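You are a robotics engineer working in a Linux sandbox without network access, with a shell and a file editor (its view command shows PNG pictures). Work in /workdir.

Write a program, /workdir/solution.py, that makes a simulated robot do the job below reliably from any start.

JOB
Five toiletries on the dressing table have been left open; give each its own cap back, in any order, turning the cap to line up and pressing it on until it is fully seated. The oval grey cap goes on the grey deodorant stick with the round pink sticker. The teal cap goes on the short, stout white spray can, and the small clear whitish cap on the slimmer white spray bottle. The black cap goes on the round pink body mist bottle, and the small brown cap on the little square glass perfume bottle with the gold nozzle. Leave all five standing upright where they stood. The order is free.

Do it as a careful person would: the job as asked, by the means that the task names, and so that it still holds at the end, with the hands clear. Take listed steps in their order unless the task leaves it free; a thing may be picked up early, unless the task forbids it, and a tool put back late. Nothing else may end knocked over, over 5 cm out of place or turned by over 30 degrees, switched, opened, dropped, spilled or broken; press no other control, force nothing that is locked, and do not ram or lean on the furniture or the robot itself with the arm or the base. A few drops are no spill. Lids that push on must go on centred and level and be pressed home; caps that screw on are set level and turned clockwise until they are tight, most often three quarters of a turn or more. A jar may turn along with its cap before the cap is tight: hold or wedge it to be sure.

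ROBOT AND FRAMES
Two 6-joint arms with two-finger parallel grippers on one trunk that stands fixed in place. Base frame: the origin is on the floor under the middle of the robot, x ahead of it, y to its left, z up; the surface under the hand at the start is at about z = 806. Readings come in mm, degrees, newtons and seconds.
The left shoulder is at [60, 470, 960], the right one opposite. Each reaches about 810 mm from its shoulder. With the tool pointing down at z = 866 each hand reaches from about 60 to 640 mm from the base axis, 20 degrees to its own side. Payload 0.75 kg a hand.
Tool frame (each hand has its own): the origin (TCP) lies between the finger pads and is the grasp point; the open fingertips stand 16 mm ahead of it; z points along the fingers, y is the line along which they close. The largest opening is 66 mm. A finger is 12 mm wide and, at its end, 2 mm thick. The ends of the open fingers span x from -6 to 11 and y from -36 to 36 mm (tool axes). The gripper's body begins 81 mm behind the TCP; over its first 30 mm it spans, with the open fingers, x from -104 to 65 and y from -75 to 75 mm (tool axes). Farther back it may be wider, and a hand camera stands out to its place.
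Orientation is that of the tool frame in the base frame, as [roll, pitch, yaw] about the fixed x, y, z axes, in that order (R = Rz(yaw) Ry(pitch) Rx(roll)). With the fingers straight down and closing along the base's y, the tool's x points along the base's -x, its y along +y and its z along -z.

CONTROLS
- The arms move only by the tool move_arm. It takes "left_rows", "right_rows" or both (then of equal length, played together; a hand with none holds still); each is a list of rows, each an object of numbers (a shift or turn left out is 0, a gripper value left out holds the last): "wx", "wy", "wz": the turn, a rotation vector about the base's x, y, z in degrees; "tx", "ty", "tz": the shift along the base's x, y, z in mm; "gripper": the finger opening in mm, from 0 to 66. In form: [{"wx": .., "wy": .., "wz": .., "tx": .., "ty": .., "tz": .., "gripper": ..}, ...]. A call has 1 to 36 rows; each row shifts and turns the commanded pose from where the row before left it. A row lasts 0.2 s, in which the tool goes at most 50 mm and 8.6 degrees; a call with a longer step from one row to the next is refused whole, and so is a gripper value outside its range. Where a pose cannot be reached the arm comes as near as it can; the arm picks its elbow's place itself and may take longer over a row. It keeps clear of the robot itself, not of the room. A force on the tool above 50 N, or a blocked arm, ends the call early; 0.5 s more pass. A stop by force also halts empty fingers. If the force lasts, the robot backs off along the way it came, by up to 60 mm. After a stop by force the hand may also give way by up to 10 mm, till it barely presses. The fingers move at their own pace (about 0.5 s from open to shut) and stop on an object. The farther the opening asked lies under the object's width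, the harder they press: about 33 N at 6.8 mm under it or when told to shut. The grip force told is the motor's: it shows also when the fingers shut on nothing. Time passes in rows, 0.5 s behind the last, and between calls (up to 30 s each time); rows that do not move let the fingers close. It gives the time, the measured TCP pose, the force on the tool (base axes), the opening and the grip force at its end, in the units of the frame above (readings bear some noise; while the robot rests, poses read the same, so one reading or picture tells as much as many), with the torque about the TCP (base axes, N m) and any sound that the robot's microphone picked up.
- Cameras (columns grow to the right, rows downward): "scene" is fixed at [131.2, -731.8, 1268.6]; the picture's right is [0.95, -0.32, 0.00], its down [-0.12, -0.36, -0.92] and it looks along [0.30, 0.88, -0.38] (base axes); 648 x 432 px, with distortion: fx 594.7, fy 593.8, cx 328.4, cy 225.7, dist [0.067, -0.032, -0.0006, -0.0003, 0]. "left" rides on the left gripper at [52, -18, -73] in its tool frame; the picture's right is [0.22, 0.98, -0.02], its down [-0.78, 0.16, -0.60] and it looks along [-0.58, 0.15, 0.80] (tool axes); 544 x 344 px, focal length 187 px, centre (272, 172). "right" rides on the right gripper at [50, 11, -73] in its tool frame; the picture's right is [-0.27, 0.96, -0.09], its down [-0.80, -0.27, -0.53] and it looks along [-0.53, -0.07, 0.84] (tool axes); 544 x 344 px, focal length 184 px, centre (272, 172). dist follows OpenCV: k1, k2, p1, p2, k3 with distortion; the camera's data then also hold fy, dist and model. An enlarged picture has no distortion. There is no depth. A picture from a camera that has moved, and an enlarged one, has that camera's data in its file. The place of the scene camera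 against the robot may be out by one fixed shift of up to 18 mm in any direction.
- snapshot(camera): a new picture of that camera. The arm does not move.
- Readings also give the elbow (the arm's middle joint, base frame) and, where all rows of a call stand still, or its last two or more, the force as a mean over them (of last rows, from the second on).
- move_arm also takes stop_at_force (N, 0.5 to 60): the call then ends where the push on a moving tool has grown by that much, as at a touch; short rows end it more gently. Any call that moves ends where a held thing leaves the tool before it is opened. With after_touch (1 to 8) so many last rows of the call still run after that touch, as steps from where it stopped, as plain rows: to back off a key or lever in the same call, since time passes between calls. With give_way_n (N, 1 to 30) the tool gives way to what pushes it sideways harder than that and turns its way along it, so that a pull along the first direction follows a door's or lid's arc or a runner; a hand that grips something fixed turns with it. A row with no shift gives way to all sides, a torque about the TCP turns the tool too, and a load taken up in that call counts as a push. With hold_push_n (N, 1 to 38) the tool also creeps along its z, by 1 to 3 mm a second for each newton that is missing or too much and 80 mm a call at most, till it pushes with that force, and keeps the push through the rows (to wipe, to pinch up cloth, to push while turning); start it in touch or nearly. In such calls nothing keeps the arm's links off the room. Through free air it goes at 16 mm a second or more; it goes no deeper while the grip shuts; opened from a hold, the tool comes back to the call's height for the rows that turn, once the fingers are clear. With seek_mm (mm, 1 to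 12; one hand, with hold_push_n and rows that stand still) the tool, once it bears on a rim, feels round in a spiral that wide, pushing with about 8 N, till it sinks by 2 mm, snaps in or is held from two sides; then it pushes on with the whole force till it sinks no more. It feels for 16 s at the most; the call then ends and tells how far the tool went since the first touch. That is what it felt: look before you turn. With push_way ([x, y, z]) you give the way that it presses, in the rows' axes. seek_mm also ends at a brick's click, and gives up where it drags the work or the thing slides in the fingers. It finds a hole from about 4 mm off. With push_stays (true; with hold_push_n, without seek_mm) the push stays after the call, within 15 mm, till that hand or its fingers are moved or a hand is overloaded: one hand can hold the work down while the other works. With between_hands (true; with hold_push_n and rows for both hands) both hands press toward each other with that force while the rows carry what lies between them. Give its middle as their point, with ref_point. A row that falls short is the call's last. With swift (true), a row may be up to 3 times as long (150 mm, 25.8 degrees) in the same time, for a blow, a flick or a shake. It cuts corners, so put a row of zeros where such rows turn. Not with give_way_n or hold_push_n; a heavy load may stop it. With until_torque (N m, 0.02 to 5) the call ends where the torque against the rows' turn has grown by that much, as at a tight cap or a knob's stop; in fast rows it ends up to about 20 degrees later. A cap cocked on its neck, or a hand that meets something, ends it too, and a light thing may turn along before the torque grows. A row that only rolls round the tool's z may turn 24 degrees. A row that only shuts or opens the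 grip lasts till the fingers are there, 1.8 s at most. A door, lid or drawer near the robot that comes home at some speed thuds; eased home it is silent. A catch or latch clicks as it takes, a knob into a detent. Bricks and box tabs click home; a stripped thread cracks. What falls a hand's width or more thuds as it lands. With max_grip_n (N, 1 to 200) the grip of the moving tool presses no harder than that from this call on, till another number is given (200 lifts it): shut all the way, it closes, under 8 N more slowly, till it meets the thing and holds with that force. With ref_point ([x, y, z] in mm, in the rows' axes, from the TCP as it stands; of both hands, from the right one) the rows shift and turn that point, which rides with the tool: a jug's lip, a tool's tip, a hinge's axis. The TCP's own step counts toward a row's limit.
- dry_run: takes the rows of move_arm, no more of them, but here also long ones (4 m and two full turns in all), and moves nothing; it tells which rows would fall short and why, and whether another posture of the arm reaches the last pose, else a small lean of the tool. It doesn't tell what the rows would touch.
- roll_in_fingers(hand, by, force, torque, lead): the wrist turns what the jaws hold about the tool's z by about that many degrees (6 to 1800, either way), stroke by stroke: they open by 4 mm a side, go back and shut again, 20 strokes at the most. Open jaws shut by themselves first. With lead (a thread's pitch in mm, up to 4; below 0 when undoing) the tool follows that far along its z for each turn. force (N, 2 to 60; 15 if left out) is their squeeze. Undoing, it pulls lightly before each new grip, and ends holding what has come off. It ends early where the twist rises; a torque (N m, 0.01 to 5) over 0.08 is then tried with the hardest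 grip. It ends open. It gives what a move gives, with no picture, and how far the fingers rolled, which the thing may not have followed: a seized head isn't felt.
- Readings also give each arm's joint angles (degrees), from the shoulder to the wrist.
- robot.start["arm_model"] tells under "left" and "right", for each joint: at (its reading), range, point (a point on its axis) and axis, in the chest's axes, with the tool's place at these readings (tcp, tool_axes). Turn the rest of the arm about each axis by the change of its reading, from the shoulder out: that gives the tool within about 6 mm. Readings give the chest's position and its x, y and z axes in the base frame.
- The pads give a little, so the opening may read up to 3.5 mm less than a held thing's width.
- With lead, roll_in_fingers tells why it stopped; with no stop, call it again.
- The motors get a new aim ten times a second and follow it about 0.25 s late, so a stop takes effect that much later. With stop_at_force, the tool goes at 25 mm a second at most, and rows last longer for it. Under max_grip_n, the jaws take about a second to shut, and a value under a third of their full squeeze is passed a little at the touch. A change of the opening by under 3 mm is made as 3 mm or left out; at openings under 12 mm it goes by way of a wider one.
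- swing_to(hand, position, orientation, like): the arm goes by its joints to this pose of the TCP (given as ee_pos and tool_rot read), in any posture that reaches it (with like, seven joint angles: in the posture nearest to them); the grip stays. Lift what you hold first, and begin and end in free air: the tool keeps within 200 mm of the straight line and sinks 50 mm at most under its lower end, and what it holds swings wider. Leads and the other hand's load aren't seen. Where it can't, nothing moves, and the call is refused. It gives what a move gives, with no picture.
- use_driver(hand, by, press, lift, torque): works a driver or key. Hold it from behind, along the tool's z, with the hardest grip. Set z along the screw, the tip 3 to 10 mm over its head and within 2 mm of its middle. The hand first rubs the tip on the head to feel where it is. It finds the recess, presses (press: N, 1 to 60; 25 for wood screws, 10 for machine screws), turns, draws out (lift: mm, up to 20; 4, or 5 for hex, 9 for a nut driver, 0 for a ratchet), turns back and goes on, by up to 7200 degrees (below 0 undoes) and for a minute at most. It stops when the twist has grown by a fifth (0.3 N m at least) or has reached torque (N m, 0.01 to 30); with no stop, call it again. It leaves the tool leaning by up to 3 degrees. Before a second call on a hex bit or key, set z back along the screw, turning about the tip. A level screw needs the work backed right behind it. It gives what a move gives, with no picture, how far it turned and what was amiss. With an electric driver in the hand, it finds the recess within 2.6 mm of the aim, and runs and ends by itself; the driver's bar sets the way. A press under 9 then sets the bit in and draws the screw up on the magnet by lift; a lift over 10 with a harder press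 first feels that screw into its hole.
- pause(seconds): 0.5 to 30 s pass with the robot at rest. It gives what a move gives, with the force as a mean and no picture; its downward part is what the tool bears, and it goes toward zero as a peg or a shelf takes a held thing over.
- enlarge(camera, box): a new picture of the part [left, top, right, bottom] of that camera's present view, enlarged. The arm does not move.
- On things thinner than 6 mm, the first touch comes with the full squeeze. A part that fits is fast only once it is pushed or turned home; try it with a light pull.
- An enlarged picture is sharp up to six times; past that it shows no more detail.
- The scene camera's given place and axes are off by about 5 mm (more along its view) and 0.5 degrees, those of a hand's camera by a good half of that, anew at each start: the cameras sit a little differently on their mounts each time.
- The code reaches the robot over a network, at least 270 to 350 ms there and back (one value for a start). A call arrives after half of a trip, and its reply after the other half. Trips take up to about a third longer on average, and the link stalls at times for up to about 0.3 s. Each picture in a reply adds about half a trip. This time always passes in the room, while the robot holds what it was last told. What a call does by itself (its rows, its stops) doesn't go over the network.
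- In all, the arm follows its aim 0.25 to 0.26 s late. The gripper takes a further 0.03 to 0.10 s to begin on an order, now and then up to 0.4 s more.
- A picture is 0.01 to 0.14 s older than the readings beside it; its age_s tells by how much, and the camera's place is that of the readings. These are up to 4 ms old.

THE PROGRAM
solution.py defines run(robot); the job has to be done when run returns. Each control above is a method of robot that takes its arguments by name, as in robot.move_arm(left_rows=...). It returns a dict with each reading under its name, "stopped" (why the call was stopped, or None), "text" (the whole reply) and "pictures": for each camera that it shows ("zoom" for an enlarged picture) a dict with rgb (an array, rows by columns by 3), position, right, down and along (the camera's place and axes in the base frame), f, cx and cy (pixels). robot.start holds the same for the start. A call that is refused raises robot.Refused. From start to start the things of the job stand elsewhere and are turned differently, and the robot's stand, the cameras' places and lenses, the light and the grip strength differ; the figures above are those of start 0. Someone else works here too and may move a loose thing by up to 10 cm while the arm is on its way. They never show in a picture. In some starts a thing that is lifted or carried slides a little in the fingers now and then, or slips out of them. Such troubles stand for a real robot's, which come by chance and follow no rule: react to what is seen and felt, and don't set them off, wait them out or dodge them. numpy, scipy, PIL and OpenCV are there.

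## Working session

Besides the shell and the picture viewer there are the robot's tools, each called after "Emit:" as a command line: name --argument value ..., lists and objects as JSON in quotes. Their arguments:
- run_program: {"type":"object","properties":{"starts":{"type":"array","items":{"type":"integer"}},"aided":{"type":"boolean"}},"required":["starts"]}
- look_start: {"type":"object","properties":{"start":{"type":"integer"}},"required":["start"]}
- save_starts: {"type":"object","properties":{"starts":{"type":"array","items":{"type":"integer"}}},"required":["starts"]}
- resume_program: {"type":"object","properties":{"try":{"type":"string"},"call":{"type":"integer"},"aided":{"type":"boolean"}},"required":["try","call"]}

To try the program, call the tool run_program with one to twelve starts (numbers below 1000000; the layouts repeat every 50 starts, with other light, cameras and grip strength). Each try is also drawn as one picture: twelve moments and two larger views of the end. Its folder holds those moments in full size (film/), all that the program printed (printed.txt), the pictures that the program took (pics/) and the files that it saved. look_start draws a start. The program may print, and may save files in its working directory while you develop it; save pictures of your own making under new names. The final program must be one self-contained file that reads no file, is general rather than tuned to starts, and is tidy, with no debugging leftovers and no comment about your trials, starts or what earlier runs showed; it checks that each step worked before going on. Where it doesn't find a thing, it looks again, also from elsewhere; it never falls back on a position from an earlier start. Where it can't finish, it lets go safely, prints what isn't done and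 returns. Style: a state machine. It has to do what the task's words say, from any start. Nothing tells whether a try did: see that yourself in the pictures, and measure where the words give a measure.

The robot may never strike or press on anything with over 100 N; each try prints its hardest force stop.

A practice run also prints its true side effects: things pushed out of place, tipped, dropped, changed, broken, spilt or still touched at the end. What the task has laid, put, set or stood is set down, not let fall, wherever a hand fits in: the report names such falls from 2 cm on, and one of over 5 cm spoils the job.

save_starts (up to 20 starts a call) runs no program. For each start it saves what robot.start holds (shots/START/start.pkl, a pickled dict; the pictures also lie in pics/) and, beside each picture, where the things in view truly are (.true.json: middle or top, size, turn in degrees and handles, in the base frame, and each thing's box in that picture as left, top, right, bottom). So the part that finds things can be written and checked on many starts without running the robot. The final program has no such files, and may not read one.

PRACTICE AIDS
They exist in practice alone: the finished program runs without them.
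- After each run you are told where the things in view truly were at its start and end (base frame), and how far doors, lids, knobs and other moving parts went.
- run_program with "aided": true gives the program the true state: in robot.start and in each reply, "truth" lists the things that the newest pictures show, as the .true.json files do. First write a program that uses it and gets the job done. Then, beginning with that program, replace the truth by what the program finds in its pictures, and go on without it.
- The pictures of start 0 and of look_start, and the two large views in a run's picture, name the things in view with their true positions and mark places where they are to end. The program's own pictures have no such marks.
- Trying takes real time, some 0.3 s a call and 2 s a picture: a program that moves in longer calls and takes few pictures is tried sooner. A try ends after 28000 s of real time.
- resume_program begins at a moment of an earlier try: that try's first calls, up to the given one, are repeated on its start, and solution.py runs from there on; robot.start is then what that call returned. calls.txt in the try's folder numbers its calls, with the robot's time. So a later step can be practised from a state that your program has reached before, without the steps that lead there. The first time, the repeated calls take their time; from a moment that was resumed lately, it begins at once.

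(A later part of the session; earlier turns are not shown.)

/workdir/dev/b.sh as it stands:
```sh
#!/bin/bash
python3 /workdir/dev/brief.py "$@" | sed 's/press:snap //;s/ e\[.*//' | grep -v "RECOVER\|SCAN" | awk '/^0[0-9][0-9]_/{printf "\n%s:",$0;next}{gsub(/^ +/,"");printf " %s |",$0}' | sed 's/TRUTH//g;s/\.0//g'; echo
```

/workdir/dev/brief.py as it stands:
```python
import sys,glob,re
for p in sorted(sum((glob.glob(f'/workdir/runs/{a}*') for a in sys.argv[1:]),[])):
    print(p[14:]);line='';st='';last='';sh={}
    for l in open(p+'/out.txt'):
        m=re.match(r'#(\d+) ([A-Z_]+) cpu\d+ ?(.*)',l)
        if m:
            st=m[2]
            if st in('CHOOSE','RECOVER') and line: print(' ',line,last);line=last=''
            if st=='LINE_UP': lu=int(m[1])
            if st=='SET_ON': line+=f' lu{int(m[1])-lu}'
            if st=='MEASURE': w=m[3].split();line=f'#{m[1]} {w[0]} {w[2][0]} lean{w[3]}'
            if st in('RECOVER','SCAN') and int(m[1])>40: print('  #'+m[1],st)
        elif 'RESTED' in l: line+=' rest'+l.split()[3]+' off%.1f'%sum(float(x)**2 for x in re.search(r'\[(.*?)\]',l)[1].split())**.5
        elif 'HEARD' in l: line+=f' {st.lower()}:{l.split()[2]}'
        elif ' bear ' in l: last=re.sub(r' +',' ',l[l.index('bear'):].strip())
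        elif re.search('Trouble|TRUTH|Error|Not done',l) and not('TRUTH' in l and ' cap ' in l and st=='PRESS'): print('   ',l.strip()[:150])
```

Emit:
run_program --starts '[14,19,6000,6002,7004,7005,8007,8009,9013,9020]' --aided true

```text
start 14: the program ran to its end; ended at 2060 s after 1014 calls; force stops 0; side effects: none; picture: runs/027_start14/film.png
truly, at the start (base frame, mm): deodorant stick middle [496.0, 194.0, 747.0], turned -67.0 degrees; dry shampoo can middle [451.0, 8.0, 743.0], turned -108.0 degrees; small face mist middle [491.0, -67.0, 745.0], turned -113.0 degrees; pink body mist middle [520.0, -131.0, 747.0], turned -138.0 degrees; square perfume bottle middle [404.0, -187.0, 736.0], turned -137.0 degrees; square perfume bottle spray button middle [404.0, -187.0, 776.0], slid to -0.0 (shut 0.0, open 4.0); setting spray cap middle [601.0, -285.0, 912.0], turned -87.0 degrees; pink body mist spray button middle [520.0, -131.0, 798.0], slid to -0.0 (shut 0.0, open 4.0); setting spray middle [601.0, -285.0, 850.0], turned -87.0 degrees; small face mist spray button middle [491.0, -67.0, 794.0], slid to -0.0 (shut 0.0, open 4.0); mascara cap middle [532.0, -371.0, 777.0], turned -144.0 degrees; powder jar lid middle [619.0, -222.0, 820.0], turned -57.0 degrees; square perfume bottle cap middle [353.0, -150.0, 716.0], turned -128.0 degrees; powder jar middle [619.0, -222.0, 808.0], turned -57.0 degrees; curler handle middle [587.0, -342.0, 803.0], turned to -0.0 degrees (shut 0.0, open 15.0); eyelash curler middle [597.0, -353.0, 815.0], turned -131.0 degrees
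truly, at the end (base frame, mm): deodorant stick middle [496.0, 194.0, 747.0], turned -68.0 degrees; dry shampoo can middle [454.0, 8.0, 743.0], turned -108.0 degrees; small face mist middle [491.0, -67.0, 745.0], turned -113.0 degrees; pink body mist middle [522.0, -129.0, 747.0], turned -138.0 degrees; square perfume bottle middle [404.0, -186.0, 736.0], turned -137.0 degrees; square perfume bottle cap middle [404.0, -186.0, 775.0], turned -84.0 degrees; charging cable plug middle [321.0, -432.0, 707.0], turned 100.0 degrees; white charging cable middle [361.0, -441.0, 707.0]; no smoking sign middle [395.0, -405.0, 704.0], turned -99.0 degrees; charging cable plug middle [371.0, -480.0, 709.0], turned -107.0 degrees; no entry sign middle [412.0, -439.0, 705.0], turned -101.0 degrees; mascara cap middle [532.0, -371.0, 777.0], turned -144.0 degrees; cotton pad jar lid middle [506.0, -510.0, 851.0], turned -94.0 degrees; speaker power button middle [540.0, 420.0, 741.0], slid to -0.0 (shut 0.0, open 1.0); speaker play button middle [540.0, 394.0, 741.0], slid to -0.0 (shut 0.0, open 1.0); cotton pad middle [506.0, -510.0, 807.0]
truly, parts that move: square perfume bottle spray button slides from 0 (shut) to 4 (open) mm: -0 at the start, -0 to -0 on the way, -0 at the end; pink body mist spray button slides from 0 (shut) to 4 (open) mm: -0 at the start, -0 to -0 on the way, -0 at the end; small face mist spray button slides from 0 (shut) to 4 (open) mm: -0 at the start, -0 to -0 on the way, -0 at the end; curler handle turns from 0 (shut) to 15 (open) degrees: -0 at the start, -0 to -0 on the way, -0 at the end; drop-shaped perfume bottle spray button slides from 0 (shut) to 4 (open) mm: -0 at the start, -0 to -0 on the way, -0 at the end; dry shampoo can spray button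 slides from 0 (shut) to 4 (open) mm: -0 at the start, -0 to -0 on the way, -0 at the end; deodorant spray button slides from 0 (shut) to 3 (open) mm: -0 at the start, -0 to -0 on the way, -0 at the end; speaker play button slides from 0 (shut) to 1 (open) mm: -0 at the start, -0 to -0 on the way, -0 at the end
mode 0
done 4 {'oval cap': 2, 'black cap': 2, 'clear cap': 2, 'teal cap': 6, 'brown cap': 3}

start 19: the program ran to its end; ended at 1309 s after 669 calls; force stops 0; side effects: none; picture: runs/027_start19/film.png
truly, at the start (base frame, mm): deodorant stick middle [460.0, 200.0, 777.0], turned 116.0 degrees; dry shampoo can middle [386.0, 76.0, 772.0], turned -166.0 degrees; small face mist middle [498.0, -71.0, 778.0], turned 105.0 degrees; pink body mist middle [381.0, -129.0, 780.0], turned -21.0 degrees; square perfume bottle middle [358.0, -252.0, 767.0], turned -26.0 degrees; pink body mist spray button middle [381.0, -129.0, 836.0], slid to -0.0 (shut 0.0, open 4.0); setting spray cap middle [535.0, -314.0, 939.0], turned -92.0 degrees; square perfume bottle spray button middle [358.0, -252.0, 809.0], slid to -0.0 (shut 0.0, open 4.0); setting spray middle [535.0, -314.0, 880.0], turned -92.0 degrees; powder jar lid middle [562.0, -255.0, 854.0], turned -95.0 degrees; dry shampoo can spray button middle [386.0, 76.0, 819.0], slid to -0.0 (shut 0.0, open 4.0); powder jar middle [562.0, -255.0, 841.0], turned -95.0 degrees; small face mist spray button middle [498.0, -71.0, 832.0], slid to -0.0 (shut 0.0, open 4.0); mascara cap middle [467.0, -401.0, 804.0], turned -145.0 degrees; roll-on cap middle [546.0, -158.0, 809.0], turned -161.0 degrees; square perfume bottle cap middle [297.0, -165.0, 747.0], turned -154.0 degrees
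truly, at the end (base frame, mm): deodorant stick middle [461.0, 199.0, 777.0], turned 116.0 degrees; dry shampoo can middle [387.0, 76.0, 772.0], turned -166.0 degrees; small face mist middle [498.0, -71.0, 778.0], turned 105.0 degrees; pink body mist middle [381.0, -129.0, 780.0], turned -21.0 degrees; square perfume bottle middle [361.0, -250.0, 767.0], turned -28.0 degrees; square perfume bottle cap middle [361.0, -250.0, 808.0], turned -125.0 degrees; mascara cap middle [467.0, -401.0, 804.0], turned -145.0 degrees; pink body mist spray button middle [381.0, -129.0, 836.0], slid to -0.0 (shut 0.0, open 4.0); setting spray cap middle [535.0, -314.0, 939.0], turned -92.0 degrees; no smoking sign middle [324.0, -435.0, 733.0], turned -100.0 degrees; setting spray middle [535.0, -314.0, 880.0], turned -92.0 degrees; charging cable plug middle [247.0, -462.0, 737.0], turned 99.0 degrees; white charging cable middle [283.0, -476.0, 737.0]; curler handle middle [522.0, -376.0, 835.0], turned to -0.0 degrees (shut 0.0, open 15.0); silver mascara middle [467.0, -401.0, 775.0], turned -145.0 degrees; no entry sign middle [341.0, -469.0, 735.0], turned -102.0 degrees
truly, parts that move: pink body mist spray button slides from 0 (shut) to 4 (open) mm: -0 at the start, -0 to -0 on the way, -0 at the end; square perfume bottle spray button slides from 0 (shut) to 4 (open) mm: -0 at the start, -0 to -0 on the way, -0 at the end; dry shampoo can spray button slides from 0 (shut) to 4 (open) mm: -0 at the start, -0 to -0 on the way, -0 at the end; small face mist spray button slides from 0 (shut) to 4 (open) mm: -0 at the start, -0 to -0 on the way, -0 at the end; deodorant spray button slides from 0 (shut) to 3 (open) mm: -0 at the start, -0 to -0 on the way, -0 at the end; curler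 handle turns from 0 (shut) to 15 (open) degrees: -0 at the start, -0 to -0 on the way, -0 at the end; drop-shaped perfume bottle spray button slides from 0 (shut) to 4 (open) mm: -0 at the start, -0 to -0 on the way, -0 at the end; speaker play button slides from 0 (shut) to 1 (open) mm: -0 at the start, -0 to -0 on the way, -0 at the end
mode 3
done 4 {'oval cap': 1, 'clear cap': 1, 'teal cap': 1, 'black cap': 6, 'brown cap': 1}

start 6000: the program ran to its end; ended at 751 s after 428 calls; force stops 0; side effects: none; picture: runs/027_start6000/film.png
truly, at the start (base frame, mm): deodorant stick middle [512.0, 294.0, 855.0], turned 144.0 degrees; dry shampoo can middle [467.0, 151.0, 851.0], turned 58.0 degrees; small face mist middle [365.0, 58.0, 853.0], turned 0.0 degrees; pink body mist middle [503.0, -70.0, 855.0], turned -138.0 degrees; square perfume bottle middle [490.0, -294.0, 845.0], turned 83.0 degrees; dry shampoo can spray button middle [467.0, 151.0, 905.0], slid to -0.0 (shut 0.0, open 4.0); small face mist spray button middle [365.0, 58.0, 908.0], slid to -0.0 (shut 0.0, open 4.0); deodorant stick cap middle [357.0, 222.0, 823.0], turned -144.0 degrees; pink body mist cap middle [347.0, -113.0, 823.0], turned -64.0 degrees; square perfume bottle cap middle [324.0, -208.0, 821.0], turned -92.0 degrees; dry shampoo can cap middle [356.0, 121.0, 824.0], turned -59.0 degrees; pink body mist spray button middle [503.0, -70.0, 912.0], slid to -0.0 (shut 0.0, open 4.0); square perfume bottle spray button middle [490.0, -294.0, 893.0], slid to -0.0 (shut 0.0, open 4.0); lilac liner brush middle [597.0, 245.0, 914.0], turned -176.0 degrees; round perfume bottle cap middle [635.0, 217.0, 1032.0], turned -87.0 degrees; small face mist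 cap middle [347.0, -1.0, 821.0], turned -56.0 degrees
truly, at the end (base frame, mm): deodorant stick middle [511.0, 294.0, 855.0], turned 144.0 degrees; dry shampoo can middle [467.0, 151.0, 851.0], turned 58.0 degrees; small face mist middle [366.0, 58.0, 853.0], turned 0.0 degrees; pink body mist middle [503.0, -71.0, 855.0], turned -138.0 degrees; square perfume bottle middle [489.0, -294.0, 845.0], turned 83.0 degrees; square perfume bottle cap middle [489.0, -294.0, 891.0], turned -85.0 degrees; deodorant stick cap middle [511.0, 294.0, 897.0], turned 144.0 degrees; speaker play button middle [508.0, 421.0, 849.0], slid to -0.0 (shut 0.0, open 2.0); speaker power button middle [507.0, 451.0, 849.0], slid to -0.0 (shut 0.0, open 2.0); mascara cap middle [534.0, -443.0, 886.0], turned -142.0 degrees; no smoking sign middle [380.0, -488.0, 807.0], turned -97.0 degrees; charging cable plug middle [297.0, -523.0, 810.0], turned 103.0 degrees; setting spray cap middle [612.0, -341.0, 1042.0], turned -134.0 degrees; portable radio speaker middle [534.0, 437.0, 827.0], turned -88.0 degrees; white charging cable middle [337.0, -545.0, 810.0]; setting spray middle [612.0, -341.0, 971.0], turned -134.0 degrees
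truly, parts that move: dry shampoo can spray button slides from 0 (shut) to 4 (open) mm: -0 at the start, -0 to -0 on the way, -0 at the end; small face mist spray button slides from 0 (shut) to 4 (open) mm: -0 at the start, -0 to -0 on the way, -0 at the end; pink body mist spray button slides from 0 (shut) to 4 (open) mm: -0 at the start, -0 to -0 on the way, -0 at the end; square perfume bottle spray button slides from 0 (shut) to 4 (open) mm: -0 at the start, -0 to -0 on the way, -0 at the end; speaker play button slides from 0 (shut) to 2 (open) mm: -0 at the start, -0 to -0 on the way, -0 at the end; drop-shaped perfume bottle spray button slides from 0 (shut) to 4 (open) mm: -0 at the start, -0 to -0 on the way, -0 at the end; deodorant spray button slides from 0 (shut) to 3 (open) mm: -0 at the start, -0 to -0 on the way, -0 at the end; speaker power button slides from 0 (shut) to 2 (open) mm: -0 at the start, -0 to -0 on the way, -0 at the end
mode -1
done 5

start 6002: the program ran to its end; ended at 767 s after 428 calls; force stops 0; side effects: none; picture: runs/027_start6002/film.png
truly, at the start (base frame, mm): deodorant stick middle [470.0, 234.0, 842.0], turned -84.0 degrees; dry shampoo can middle [556.0, 12.0, 835.0], turned 13.0 degrees; small face mist middle [514.0, -170.0, 838.0], turned -74.0 degrees; pink body mist middle [398.0, -70.0, 840.0], turned -100.0 degrees; square perfume bottle middle [439.0, -228.0, 828.0], turned 73.0 degrees; pink body mist spray button middle [398.0, -70.0, 897.0], slid to -0.0 (shut 0.0, open 4.0); square perfume bottle spray button middle [439.0, -228.0, 873.0], slid to -0.0 (shut 0.0, open 4.0); small face mist spray button middle [514.0, -170.0, 893.0], slid to -0.0 (shut 0.0, open 4.0); pink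 body mist cap middle [341.0, -137.0, 808.0], turned -52.0 degrees; square perfume bottle cap middle [322.0, -224.0, 806.0], turned -86.0 degrees; small face mist cap middle [342.0, -32.0, 806.0], turned -77.0 degrees; deodorant spray button middle [631.0, -172.0, 974.0], slid to -0.0 (shut 0.0, open 3.0); setting spray cap middle [595.0, -377.0, 1022.0], turned -137.0 degrees; roll-on cap middle [587.0, -214.0, 875.0], turned -113.0 degrees; setting spray middle [595.0, -377.0, 953.0], turned -137.0 degrees; powder jar lid middle [620.0, -314.0, 920.0], turned -105.0 degrees
truly, at the end (base frame, mm): deodorant stick middle [470.0, 234.0, 842.0], turned -84.0 degrees; dry shampoo can middle [556.0, 13.0, 835.0], turned 13.0 degrees; small face mist middle [514.0, -170.0, 838.0], turned -74.0 degrees; pink body mist middle [398.0, -70.0, 840.0], turned -100.0 degrees; square perfume bottle middle [442.0, -227.0, 828.0], turned 74.0 degrees; square perfume bottle cap middle [442.0, -227.0, 872.0], turned -123.0 degrees; deodorant stick cap middle [470.0, 234.0, 884.0], turned -84.0 degrees; pink body mist cap middle [398.0, -70.0, 896.0], turned -38.0 degrees; mascara cap middle [514.0, -473.0, 873.0], turned -145.0 degrees; small face mist cap middle [514.0, -170.0, 890.0], turned -58.0 degrees; speaker power button middle [532.0, 406.0, 834.0], slid to -0.0 (shut 0.0, open 2.0); no smoking sign middle [360.0, -510.0, 792.0], turned -100.0 degrees; speaker play button middle [532.0, 377.0, 834.0], slid to -0.0 (shut 0.0, open 2.0); setting spray cap middle [595.0, -377.0, 1022.0], turned -137.0 degrees; charging cable plug middle [277.0, -539.0, 795.0], turned 99.0 degrees; setting spray middle [595.0, -377.0, 953.0], turned -137.0 degrees
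truly, parts that move: pink body mist spray button slides from 0 (shut) to 4 (open) mm: -0 at the start, -0 to -0 on the way, -0 at the end; square perfume bottle spray button slides from 0 (shut) to 4 (open) mm: -0 at the start, -0 to -0 on the way, -0 at the end; small face mist spray button slides from 0 (shut) to 4 (open) mm: -0 at the start, -0 to -0 on the way, -0 at the end; deodorant spray button slides from 0 (shut) to 3 (open) mm: -0 at the start, -0 to -0 on the way, -0 at the end; speaker play button slides from 0 (shut) to 2 (open) mm: -0 at the start, -0 to -0 on the way, -0 at the end; speaker power button slides from 0 (shut) to 2 (open) mm: -0 at the start, -0 to -0 on the way, -0 at the end; drop-shaped perfume bottle spray button slides from 0 (shut) to 4 (open) mm: -0 at the start, -0 to -0 on the way, -0 at the end; dry shampoo can spray button slides from 0 (shut) to 4 (open) mm: -0 at the start, -0 to -0 on the way, -0 at the end
mode -1
done 5

start 7004: the program ran to its end; ended at 1440 s after 703 calls; force stops 0; side effects: none; picture: runs/027_start7004/film.png
truly, at the start (base frame, mm): deodorant stick middle [364.0, 179.0, 772.0], turned -111.0 degrees; dry shampoo can middle [474.0, 179.0, 767.0], turned 18.0 degrees; small face mist middle [460.0, -55.0, 770.0], turned -70.0 degrees; pink body mist middle [410.0, -130.0, 772.0], turned -143.0 degrees; square perfume bottle middle [472.0, -255.0, 760.0], turned 92.0 degrees; dry shampoo can spray button middle [474.0, 179.0, 817.0], slid to -0.0 (shut 0.0, open 4.0); green mousse can cap middle [564.0, 142.0, 927.0], turned -135.0 degrees; dry shampoo can cap middle [304.0, 174.0, 743.0], turned -50.0 degrees; small face mist cap middle [308.0, 73.0, 741.0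], turned -82.0 degrees; pink body mist spray button middle [410.0, -130.0, 826.0], slid to -0.0 (shut 0.0, open 4.0); small face mist spray button middle [460.0, -55.0, 823.0], slid to -0.0 (shut 0.0, open 4.0); round perfume bottle cap middle [575.0, 264.0, 927.0], turned -95.0 degrees; deodorant stick cap middle [311.0, 260.0, 742.0], turned -91.0 degrees; green mousse can middle [564.0, 142.0, 822.0], turned -135.0 degrees; pink body mist cap middle [305.0, -38.0, 742.0], turned -126.0 degrees; lip balm lid middle [588.0, 206.0, 833.0], turned -91.0 degrees
truly, at the end (base frame, mm): deodorant stick middle [364.0, 179.0, 772.0], turned -111.0 degrees; dry shampoo can middle [473.0, 179.0, 767.0], turned 18.0 degrees; small face mist middle [460.0, -55.0, 770.0], turned -70.0 degrees; pink body mist middle [411.0, -130.0, 772.0], turned -143.0 degrees; square perfume bottle middle [474.0, -256.0, 760.0], turned 92.0 degrees; charging cable plug middle [274.0, -412.0, 730.0], turned 104.0 degrees; no smoking sign middle [349.0, -380.0, 727.0], turned -96.0 degrees; mascara cap middle [488.0, -336.0, 795.0], turned -141.0 degrees; white charging cable middle [311.0, -431.0, 730.0]; square perfume bottle cap middle [474.0, -256.0, 800.0], turned 172.0 degrees; cotton pad jar lid middle [469.0, -481.0, 878.0], turned -91.0 degrees; no entry sign middle [368.0, -413.0, 728.0], turned -98.0 degrees; pink body mist cap middle [411.0, -130.0, 826.0], turned -143.0 degrees; charging cable plug middle [329.0, -458.0, 732.0], turned -104.0 degrees; cotton pad middle [469.0, -481.0, 832.0]; setting spray cap middle [551.0, -243.0, 924.0], turned -133.0 degrees
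truly, parts that move: dry shampoo can spray button slides from 0 (shut) to 4 (open) mm: -0 at the start, -0 to -0 on the way, -0 at the end; pink body mist spray button slides from 0 (shut) to 4 (open) mm: -0 at the start, -0 to -0 on the way, -0 at the end; small face mist spray button slides from 0 (shut) to 4 (open) mm: -0 at the start, -0 to -0 on the way, -0 at the end; drop-shaped perfume bottle spray button slides from 0 (shut) to 4 (open) mm: -0 at the start, -0 to -0 on the way, -0 at the end; peach perfume bottle spray button slides from 0 (shut) to 4 (open) mm: -0 at the start, -0 to -0 on the way, -0 at the end; square perfume bottle spray button slides from 0 (shut) to 4 (open) mm: -0 at the start, -0 to -0 on the way, -0 at the end; curler handle turns from 0 (shut) to 15 (open) degrees: -0 at the start, -0 to -0 on the way, -0 at the end; deodorant spray button slides from 0 (shut) to 3 (open) mm: -0 at the start, -0 to -0 on the way, -0 at the end
mode -1
done 4 {'oval cap': 1, 'brown cap': 1, 'teal cap': 6, 'clear cap': 1, 'black cap': 1}

start 7005: the program ran to its end; ended at 751 s after 428 calls; force stops 0; side effects: none; picture: runs/027_start7005/film.png
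truly, at the start (base frame, mm): deodorant stick middle [555.0, 173.0, 835.0], turned -86.0 degrees; dry shampoo can middle [434.0, 196.0, 831.0], turned 124.0 degrees; small face mist middle [453.0, 66.0, 834.0], turned 58.0 degrees; pink body mist middle [453.0, -131.0, 836.0], turned -74.0 degrees; square perfume bottle middle [343.0, -257.0, 823.0], turned -165.0 degrees; pink body mist spray button middle [453.0, -131.0, 893.0], slid to -0.0 (shut 0.0, open 4.0); square perfume bottle spray button middle [343.0, -257.0, 868.0], slid to -0.0 (shut 0.0, open 4.0); pink body mist cap middle [390.0, -46.0, 804.0], turned -70.0 degrees; square perfume bottle cap middle [383.0, -148.0, 802.0], turned -86.0 degrees; small face mist spray button middle [453.0, 66.0, 890.0], slid to -0.0 (shut 0.0, open 4.0); small face mist cap middle [367.0, 63.0, 803.0], turned -83.0 degrees; portable radio speaker middle [527.0, 513.0, 808.0], turned -83.0 degrees; dry shampoo can spray button middle [434.0, 196.0, 884.0], slid to -0.0 (shut 0.0, open 4.0); dry shampoo can cap middle [381.0, 170.0, 806.0], turned -62.0 degrees; roll-on cap middle [633.0, -81.0, 873.0], turned 179.0 degrees; night light button middle [634.0, 554.0, 809.0], slid to -0.0 (shut 0.0, open 2.0)
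truly, at the end (base frame, mm): deodorant stick middle [555.0, 173.0, 835.0], turned -86.0 degrees; dry shampoo can middle [434.0, 196.0, 831.0], turned 124.0 degrees; small face mist middle [453.0, 66.0, 834.0], turned 58.0 degrees; pink body mist middle [453.0, -132.0, 836.0], turned -74.0 degrees; square perfume bottle middle [345.0, -255.0, 823.0], turned -165.0 degrees; square perfume bottle cap middle [345.0, -255.0, 867.0], turned -58.0 degrees; pink body mist cap middle [453.0, -132.0, 893.0], turned -51.0 degrees; charging cable plug middle [383.0, -452.0, 792.0], turned 108.0 degrees; dry shampoo can cap middle [434.0, 196.0, 885.0], turned -115.0 degrees; white charging cable middle [428.0, -458.0, 792.0]; no smoking sign middle [461.0, -411.0, 788.0], turned -92.0 degrees; charging cable plug middle [447.0, -497.0, 794.0], turned -99.0 degrees; no entry sign middle [486.0, -445.0, 790.0], turned -94.0 degrees; portable radio speaker middle [527.0, 513.0, 808.0], turned -83.0 degrees; lilac liner brush middle [607.0, 330.0, 894.0], turned -171.0 degrees; travel atomiser cap middle [655.0, 426.0, 972.0], turned -84.0 degrees
truly, parts that move: pink body mist spray button slides from 0 (shut) to 4 (open) mm: -0 at the start, -0 to -0 on the way, -0 at the end; square perfume bottle spray button slides from 0 (shut) to 4 (open) mm: -0 at the start, -0 to -0 on the way, -0 at the end; small face mist spray button slides from 0 (shut) to 4 (open) mm: -0 at the start, -0 to -0 on the way, -0 at the end; dry shampoo can spray button slides from 0 (shut) to 4 (open) mm: -0 at the start, -0 to -0 on the way, -0 at the end; night light button slides from 0 (shut) to 2 (open) mm: -0 at the start, -0 to -0 on the way, -0 at the end; drop-shaped perfume bottle spray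 button slides from 0 (shut) to 4 (open) mm: -0 at the start, -0 to -0 on the way, -0 at the end; speaker play button slides from 0 (shut) to 2 (open) mm: -0 at the start, -0 to -0 on the way, -0 at the end; wide table drawer slides from 0 (shut) to 295 (open) mm: -0 at the start, -0 to -0 on the way, -0 at the end
mode -1
done 5

start 8007: the program ran to its end; ended at 804 s after 453 calls; force stops 0; side effects: none; picture: runs/027_start8007/film.png
truly, at the start (base frame, mm): deodorant stick middle [533.0, 310.0, 845.0], turned 25.0 degrees; dry shampoo can middle [532.0, 224.0, 842.0], turned -180.0 degrees; small face mist middle [342.0, 99.0, 846.0], turned -44.0 degrees; pink body mist middle [426.0, -9.0, 848.0], turned 84.0 degrees; square perfume bottle middle [383.0, -141.0, 835.0], turned 94.0 degrees; pink body mist spray button middle [426.0, -9.0, 909.0], slid to -0.0 (shut 0.0, open 4.0); square perfume bottle spray button middle [383.0, -141.0, 883.0], slid to -0.0 (shut 0.0, open 4.0); small face mist spray button middle [342.0, 99.0, 904.0], slid to -0.0 (shut 0.0, open 4.0); pink body mist cap middle [350.0, -54.0, 814.0], turned -128.0 degrees; square perfume bottle cap middle [320.0, -148.0, 812.0], turned -105.0 degrees; small face mist cap middle [349.0, 51.0, 813.0], turned -115.0 degrees; roll-on cap middle [582.0, -127.0, 882.0], turned -107.0 degrees; dry shampoo can cap middle [339.0, 158.0, 815.0], turned -45.0 degrees; roll-on deodorant middle [582.0, -127.0, 844.0], turned -107.0 degrees; powder jar lid middle [625.0, -236.0, 929.0], turned -93.0 degrees; green mousse can cap middle [628.0, 116.0, 1020.0], turned -124.0 degrees
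truly, at the end (base frame, mm): deodorant stick middle [534.0, 309.0, 845.0], turned 25.0 degrees; dry shampoo can middle [532.0, 224.0, 842.0], turned -180.0 degrees; small face mist middle [343.0, 99.0, 846.0], turned -42.0 degrees; pink body mist middle [426.0, -10.0, 848.0], turned 84.0 degrees; square perfume bottle middle [383.0, -141.0, 835.0], turned 93.0 degrees; square perfume bottle cap middle [383.0, -141.0, 881.0], turned -79.0 degrees; charging cable plug middle [288.0, -474.0, 801.0], turned 104.0 degrees; no smoking sign middle [371.0, -442.0, 797.0], turned -98.0 degrees; mascara cap middle [526.0, -400.0, 875.0], turned -143.0 degrees; white charging cable middle [334.0, -498.0, 801.0]; deodorant stick cap middle [534.0, 309.0, 886.0], turned 25.0 degrees; no entry sign middle [392.0, -479.0, 799.0], turned -100.0 degrees; speaker play button middle [521.0, 464.0, 840.0], slid to -0.0 (shut 0.0, open 2.0); speaker power button middle [520.0, 494.0, 840.0], slid to -0.0 (shut 0.0, open 2.0); charging cable plug middle [346.0, -527.0, 803.0], turned -106.0 degrees; setting spray cap middle [606.0, -300.0, 1030.0], turned -136.0 degrees
truly, parts that move: pink body mist spray button slides from 0 (shut) to 4 (open) mm: -0 at the start, -0 to -0 on the way, -0 at the end; square perfume bottle spray button slides from 0 (shut) to 4 (open) mm: -0 at the start, -0 to -0 on the way, -0 at the end; small face mist spray button slides from 0 (shut) to 4 (open) mm: -0 at the start, -0 to -0 on the way, -0 at the end; dry shampoo can spray button slides from 0 (shut) to 4 (open) mm: -0 at the start, -0 to -0 on the way, -0 at the end; curler handle turns from 0 (shut) to 15 (open) degrees: -0 at the start, -0 to -0 on the way, -0 at the end; drop-shaped perfume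 bottle spray button slides from 0 (shut) to 4 (open) mm: -0 at the start, -0 to -0 on the way, -0 at the end; speaker play button slides from 0 (shut) to 2 (open) mm: -0 at the start, -0 to -0 on the way, -0 at the end; speaker power button slides from 0 (shut) to 2 (open) mm: -0 at the start, -0 to -0 on the way, -0 at the end
mode -1
done 5

start 8009: the program ran to its end; ended at 846 s after 472 calls; force stops 0; side effects: none; picture: runs/027_start8009/film.png
truly, at the start (base frame, mm): deodorant stick middle [361.0, 449.0, 764.0], turned 8.0 degrees; dry shampoo can middle [529.0, 186.0, 762.0], turned 74.0 degrees; small face mist middle [460.0, 169.0, 763.0], turned -67.0 degrees; pink body mist middle [552.0, 88.0, 765.0], turned 178.0 degrees; square perfume bottle middle [343.0, -184.0, 755.0], turned -96.0 degrees; square perfume bottle spray button middle [343.0, -184.0, 797.0], slid to -0.0 (shut 0.0, open 4.0); deodorant stick cap middle [329.0, 304.0, 736.0], turned -27.0 degrees; square perfume bottle cap middle [368.0, -81.0, 734.0], turned -85.0 degrees; pink body mist cap middle [357.0, 23.0, 736.0], turned -105.0 degrees; round perfume bottle cap middle [600.0, 337.0, 922.0], turned -83.0 degrees; small face mist spray button middle [460.0, 169.0, 814.0], slid to -0.0 (shut 0.0, open 4.0); dry shampoo can cap middle [350.0, 220.0, 738.0], turned -85.0 degrees; lilac liner brush middle [561.0, 357.0, 819.0], turned -169.0 degrees; pink body mist spray button middle [552.0, 88.0, 818.0], slid to -0.0 (shut 0.0, open 4.0); round perfume bottle middle [600.0, 337.0, 864.0], turned -83.0 degrees; drop-shaped perfume bottle spray button middle [617.0, 398.0, 902.0], slid to -0.0 (shut 0.0, open 4.0)
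truly, at the end (base frame, mm): deodorant stick middle [363.0, 449.0, 764.0], turned 8.0 degrees; dry shampoo can middle [530.0, 187.0, 762.0], turned 74.0 degrees; small face mist middle [460.0, 169.0, 763.0], turned -67.0 degrees; pink body mist middle [553.0, 87.0, 765.0], turned 178.0 degrees; square perfume bottle middle [343.0, -183.0, 755.0], turned -97.0 degrees; deodorant stick cap middle [363.0, 449.0, 801.0], turned 9.0 degrees; square perfume bottle cap middle [343.0, -183.0, 795.0], turned -76.0 degrees; charging cable plug middle [380.0, -366.0, 725.0], turned 109.0 degrees; white charging cable middle [427.0, -366.0, 725.0]; speaker play button middle [461.0, 505.0, 760.0], slid to -0.0 (shut 0.0, open 1.0); speaker power button middle [457.0, 532.0, 760.0], slid to -0.0 (shut 0.0, open 1.0); no smoking sign middle [450.0, -326.0, 721.0], turned -90.0 degrees; charging cable plug middle [439.0, -406.0, 726.0], turned -97.0 degrees; no entry sign middle [473.0, -357.0, 723.0], turned -92.0 degrees; portable radio speaker middle [482.0, 522.0, 739.0], turned -81.0 degrees; lilac liner brush middle [561.0, 357.0, 819.0], turned -169.0 degrees
truly, parts that move: square perfume bottle spray button slides from 0 (shut) to 4 (open) mm: -0 at the start, -0 to -0 on the way, -0 at the end; small face mist spray button slides from 0 (shut) to 4 (open) mm: -0 at the start, -0 to -0 on the way, -0 at the end; pink body mist spray button slides from 0 (shut) to 4 (open) mm: -0 at the start, -0 to -0 on the way, -0 at the end; drop-shaped perfume bottle spray button slides from 0 (shut) to 4 (open) mm: -0 at the start, -0 to -0 on the way, -0 at the end; dry shampoo can spray button slides from 0 (shut) to 4 (open) mm: -0 at the start, -0 to -0 on the way, -0 at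 the end; peach perfume bottle spray button slides from 0 (shut) to 4 (open) mm: -0 at the start, -0 to -0 on the way, -0 at the end; curler handle turns from 0 (shut) to 15 (open) degrees: -0 at the start, -0 to -0 on the way, -0 at the end; speaker play button slides from 0 (shut) to 1 (open) mm: -0 at the start, -0 to -0 on the way, -0 at the end
mode -1
done 5

start 9013: the program ran to its end; ended at 782 s after 437 calls; force stops 0; side effects: none; picture: runs/027_start9013/film.png
truly, at the start (base frame, mm): deodorant stick middle [500.0, 212.0, 838.0], turned 15.0 degrees; dry shampoo can middle [479.0, 264.0, 832.0], turned -172.0 degrees; small face mist middle [389.0, 4.0, 835.0], turned 70.0 degrees; pink body mist middle [422.0, 83.0, 837.0], turned -60.0 degrees; square perfume bottle middle [329.0, -186.0, 827.0], turned 56.0 degrees; small face mist spray button middle [389.0, 4.0, 889.0], slid to -0.0 (shut 0.0, open 4.0); round perfume bottle cap middle [588.0, 310.0, 1011.0], turned -89.0 degrees; dry shampoo can spray button middle [479.0, 264.0, 883.0], slid to -0.0 (shut 0.0, open 4.0); pink body mist spray button middle [422.0, 83.0, 892.0], slid to -0.0 (shut 0.0, open 4.0); lilac liner brush middle [544.0, 331.0, 895.0], turned -169.0 degrees; round perfume bottle middle [588.0, 310.0, 946.0], turned -89.0 degrees; drop-shaped perfume bottle spray button middle [605.0, 375.0, 988.0], slid to -0.0 (shut 0.0, open 4.0); drop-shaped perfume bottle cap middle [605.0, 375.0, 989.0], turned -87.0 degrees; square perfume bottle spray button middle [329.0, -186.0, 875.0], slid to -0.0 (shut 0.0, open 4.0); green mousse can cap middle [594.0, 175.0, 996.0], turned -118.0 degrees; pink body mist cap middle [325.0, -20.0, 806.0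], turned -133.0 degrees
truly, at the end (base frame, mm): deodorant stick middle [500.0, 211.0, 838.0], turned 15.0 degrees; dry shampoo can middle [481.0, 264.0, 832.0], turned -172.0 degrees; small face mist middle [390.0, 3.0, 835.0], turned 70.0 degrees; pink body mist middle [423.0, 83.0, 837.0], turned -60.0 degrees; square perfume bottle middle [330.0, -183.0, 827.0], turned 57.0 degrees; square perfume bottle cap middle [330.0, -183.0, 873.0], turned 71.0 degrees; speaker play button middle [439.0, 493.0, 832.0], slid to -0.0 (shut 0.0, open 2.0); charging cable plug middle [337.0, -447.0, 794.0], turned 108.0 degrees; speaker power button middle [435.0, 522.0, 832.0], slid to -0.0 (shut 0.0, open 2.0); no smoking sign middle [413.0, -405.0, 790.0], turned -90.0 degrees; white charging cable middle [380.0, -457.0, 793.0]; dry shampoo can cap middle [481.0, 264.0, 884.0], turned -119.0 degrees; dry shampoo can spray button middle [481.0, 264.0, 883.0], slid to -0.0 (shut 0.0, open 4.0); portable radio speaker middle [462.0, 511.0, 810.0], turned -81.0 degrees; lilac liner brush middle [544.0, 331.0, 895.0], turned -169.0 degrees; no entry sign middle [438.0, -438.0, 792.0], turned -92.0 degrees
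truly, parts that move: small face mist spray button slides from 0 (shut) to 4 (open) mm: -0 at the start, -0 to -0 on the way, -0 at the end; dry shampoo can spray button slides from 0 (shut) to 4 (open) mm: -0 at the start, -0 to -0 on the way, -0 at the end; pink body mist spray button slides from 0 (shut) to 4 (open) mm: -0 at the start, -0 to -0 on the way, -0 at the end; drop-shaped perfume bottle spray button slides from 0 (shut) to 4 (open) mm: -0 at the start, -0 to -0 on the way, -0 at the end; square perfume bottle spray button slides from 0 (shut) to 4 (open) mm: -0 at the start, -0 to -0 on the way, -0 at the end; curler handle turns from 0 (shut) to 15 (open) degrees: -0 at the start, -0 to -0 on the way, -0 at the end; speaker play button slides from 0 (shut) to 2 (open) mm: -0 at the start, -0 to -0 on the way, -0 at the end; speaker power button slides from 0 (shut) to 2 (open) mm: -0 at the start, -0 to -0 on the way, -0 at the end
mode -1
done 5

start 9020: the program ran to its end; ended at 809 s after 444 calls; force stops 0; side effects: none; picture: runs/027_start9020/film.png
truly, at the start (base frame, mm): deodorant stick middle [426.0, 312.0, 846.0], turned 18.0 degrees; dry shampoo can middle [382.0, 228.0, 839.0], turned 67.0 degrees; small face mist middle [311.0, 127.0, 842.0], turned -91.0 degrees; pink body mist middle [431.0, 94.0, 844.0], turned -147.0 degrees; square perfume bottle middle [341.0, -273.0, 833.0], turned -69.0 degrees; pink body mist spray button middle [431.0, 94.0, 901.0], slid to -0.0 (shut 0.0, open 4.0); small face mist spray button middle [311.0, 127.0, 897.0], slid to -0.0 (shut 0.0, open 4.0); pink body mist cap middle [310.0, -30.0, 812.0], turned -83.0 degrees; dry shampoo can spray button middle [382.0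, 228.0, 891.0], slid to -0.0 (shut 0.0, open 4.0); small face mist cap middle [320.0, 64.0, 811.0], turned -119.0 degrees; square perfume bottle cap middle [319.0, -155.0, 811.0], turned -72.0 degrees; roll-on cap middle [568.0, -78.0, 880.0], turned -116.0 degrees; square perfume bottle spray button middle [341.0, -273.0, 881.0], slid to -0.0 (shut 0.0, open 4.0); round perfume bottle cap middle [586.0, 307.0, 1019.0], turned -91.0 degrees; roll-on deodorant middle [568.0, -78.0, 843.0], turned -116.0 degrees; deodorant stick cap middle [306.0, 283.0, 813.0], turned -90.0 degrees
truly, at the end (base frame, mm): deodorant stick middle [424.0, 312.0, 846.0], turned 18.0 degrees; dry shampoo can middle [382.0, 228.0, 839.0], turned 67.0 degrees; small face mist middle [311.0, 127.0, 842.0], turned -91.0 degrees; pink body mist middle [431.0, 93.0, 844.0], turned -148.0 degrees; square perfume bottle middle [341.0, -273.0, 833.0], turned -69.0 degrees; square perfume bottle cap middle [341.0, -273.0, 879.0], turned -77.0 degrees; deodorant stick cap middle [424.0, 312.0, 888.0], turned 20.0 degrees; dry shampoo can cap middle [382.0, 228.0, 893.0], turned -29.0 degrees; charging cable plug middle [309.0, -460.0, 800.0], turned 107.0 degrees; no smoking sign middle [389.0, -418.0, 796.0], turned -92.0 degrees; portable radio speaker middle [461.0, 516.0, 816.0], turned -83.0 degrees; mascara cap middle [538.0, -360.0, 875.0], turned -137.0 degrees; white charging cable middle [353.0, -471.0, 800.0]; lilac liner brush middle [541.0, 330.0, 904.0], turned -171.0 degrees; travel atomiser cap middle [590.0, 428.0, 985.0], turned -84.0 degrees; no entry sign middle [413.0, -453.0, 798.0], turned -94.0 degrees
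truly, parts that move: pink body mist spray button slides from 0 (shut) to 4 (open) mm: -0 at the start, -0 to -0 on the way, -0 at the end; small face mist spray button slides from 0 (shut) to 4 (open) mm: -0 at the start, -0 to -0 on the way, -0 at the end; dry shampoo can spray button slides from 0 (shut) to 4 (open) mm: -0 at the start, -0 to -0 on the way, -0 at the end; square perfume bottle spray button slides from 0 (shut) to 4 (open) mm: -0 at the start, -0 to -0 on the way, -0 at the end; curler handle turns from 0 (shut) to 15 (open) degrees: -0 at the start, -0 to -0 on the way, -0 at the end; drop-shaped perfume bottle spray button slides from 0 (shut) to 4 (open) mm: -0 at the start, -0 to -0 on the way, -0 at the end; speaker play button slides from 0 (shut) to 2 (open) mm: -0 at the start, -0 to -0 on the way, -0 at the end; left small drawer slides from 0 (shut) to 149 (open) mm: 0 at the start, 0 to 0 on the way, 0 at the end
mode -1
done 5
```

```bash
cd /workdir/dev; ./b.sh 027_start7004 027_start14 027_start19 | sed 's/Trouble: the //g'
```

```text
027_start14: oval cap has not snapped home. | #73 oval l lean5 lu16 rest1.4 off1.6  | black cap has not snapped home. | #166 black r lean25 lu26 rest1.4 off3  | clear cap has not snapped home. | #269 clear r lean20 lu45 rest1.1 off1.4  | #465  dry shampoo can [451, 8, 743]->[454, 8, 743] tilt 0 | teal cap has not settled on its bottle. | #390 teal l lean15 lu37 rest0.7 off0.7  | brown cap has not snapped home. | #506 brown r lean10 lu15 rest0.9 off0.6  | #597 oval l lean5 bear 12 | #625 black r lean25 bear 9 | #651 clear l lean35 bear 3 | teal cap is not found. | #714 brown r lean10  | rest-61.5 off64  | teal cap is not found. | #835 brown r lean15 lu14 rest6.5 off1.2 bear 6 | teal cap is not found. | teal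 cap is not found. | teal cap is not found. | Not done: the teal cap is not seated on the spray can. |
027_start19: #73 oval l lean5 lu16 rest1.9 off0.1 bear 18 | #144 clear r lean15 lu33 rest2.9 off0.4 bear 3 | #240 teal l lean10 lu16 rest1.3 off0.6 bear 21 | black cap is not held properly. | #312 black r lean10  | rest69.8 off2.9  | #401  square perfume bottle cap [297, -165, 747]->[297, -162, 747] tilt 0 | #380 brown r lean5 lu14 rest1.4 off1.7 bear 18 | #469  pink body mist cap [305, -66, 749]->[305, -63, 749] tilt 0 | black cap is not held properly. | #448 black r lean10 pick:thud  | rest69.1 off3.2  | black cap is not found. | black cap is not found. | black cap is not found. | black cap is not found. | Not done: the black cap is not seated on the body mist. |
027_start7004: #94  deodorant stick cap [311, 260, 742]->[314, 260, 742] tilt 0 | #73 oval l lean5 lu15 rest3.2 off0.2 bear 15 | #142 brown r lean45 lu35 rest6.7 off2.6 bear 18 | teal cap has not settled on its bottle. | #231 teal l lean5 lu15 rest15.7 off3.9  | #316 clear r lean15 lu17 rest0.9 off1.4 bear 9 | #388 black r lean10 lu14 rest1.6 off0.6 bear 6 | teal cap is not where it was. | #455 teal l lean15  | teal cap is not where it was. | #504 teal l lean15  | teal cap is not where it was. | #553 teal l lean15  | teal cap is not where it was. | #602 teal l lean15  | teal cap is not where it was. | #651 teal l lean15  | Not done: the teal cap is not seated on the spray can. |
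```

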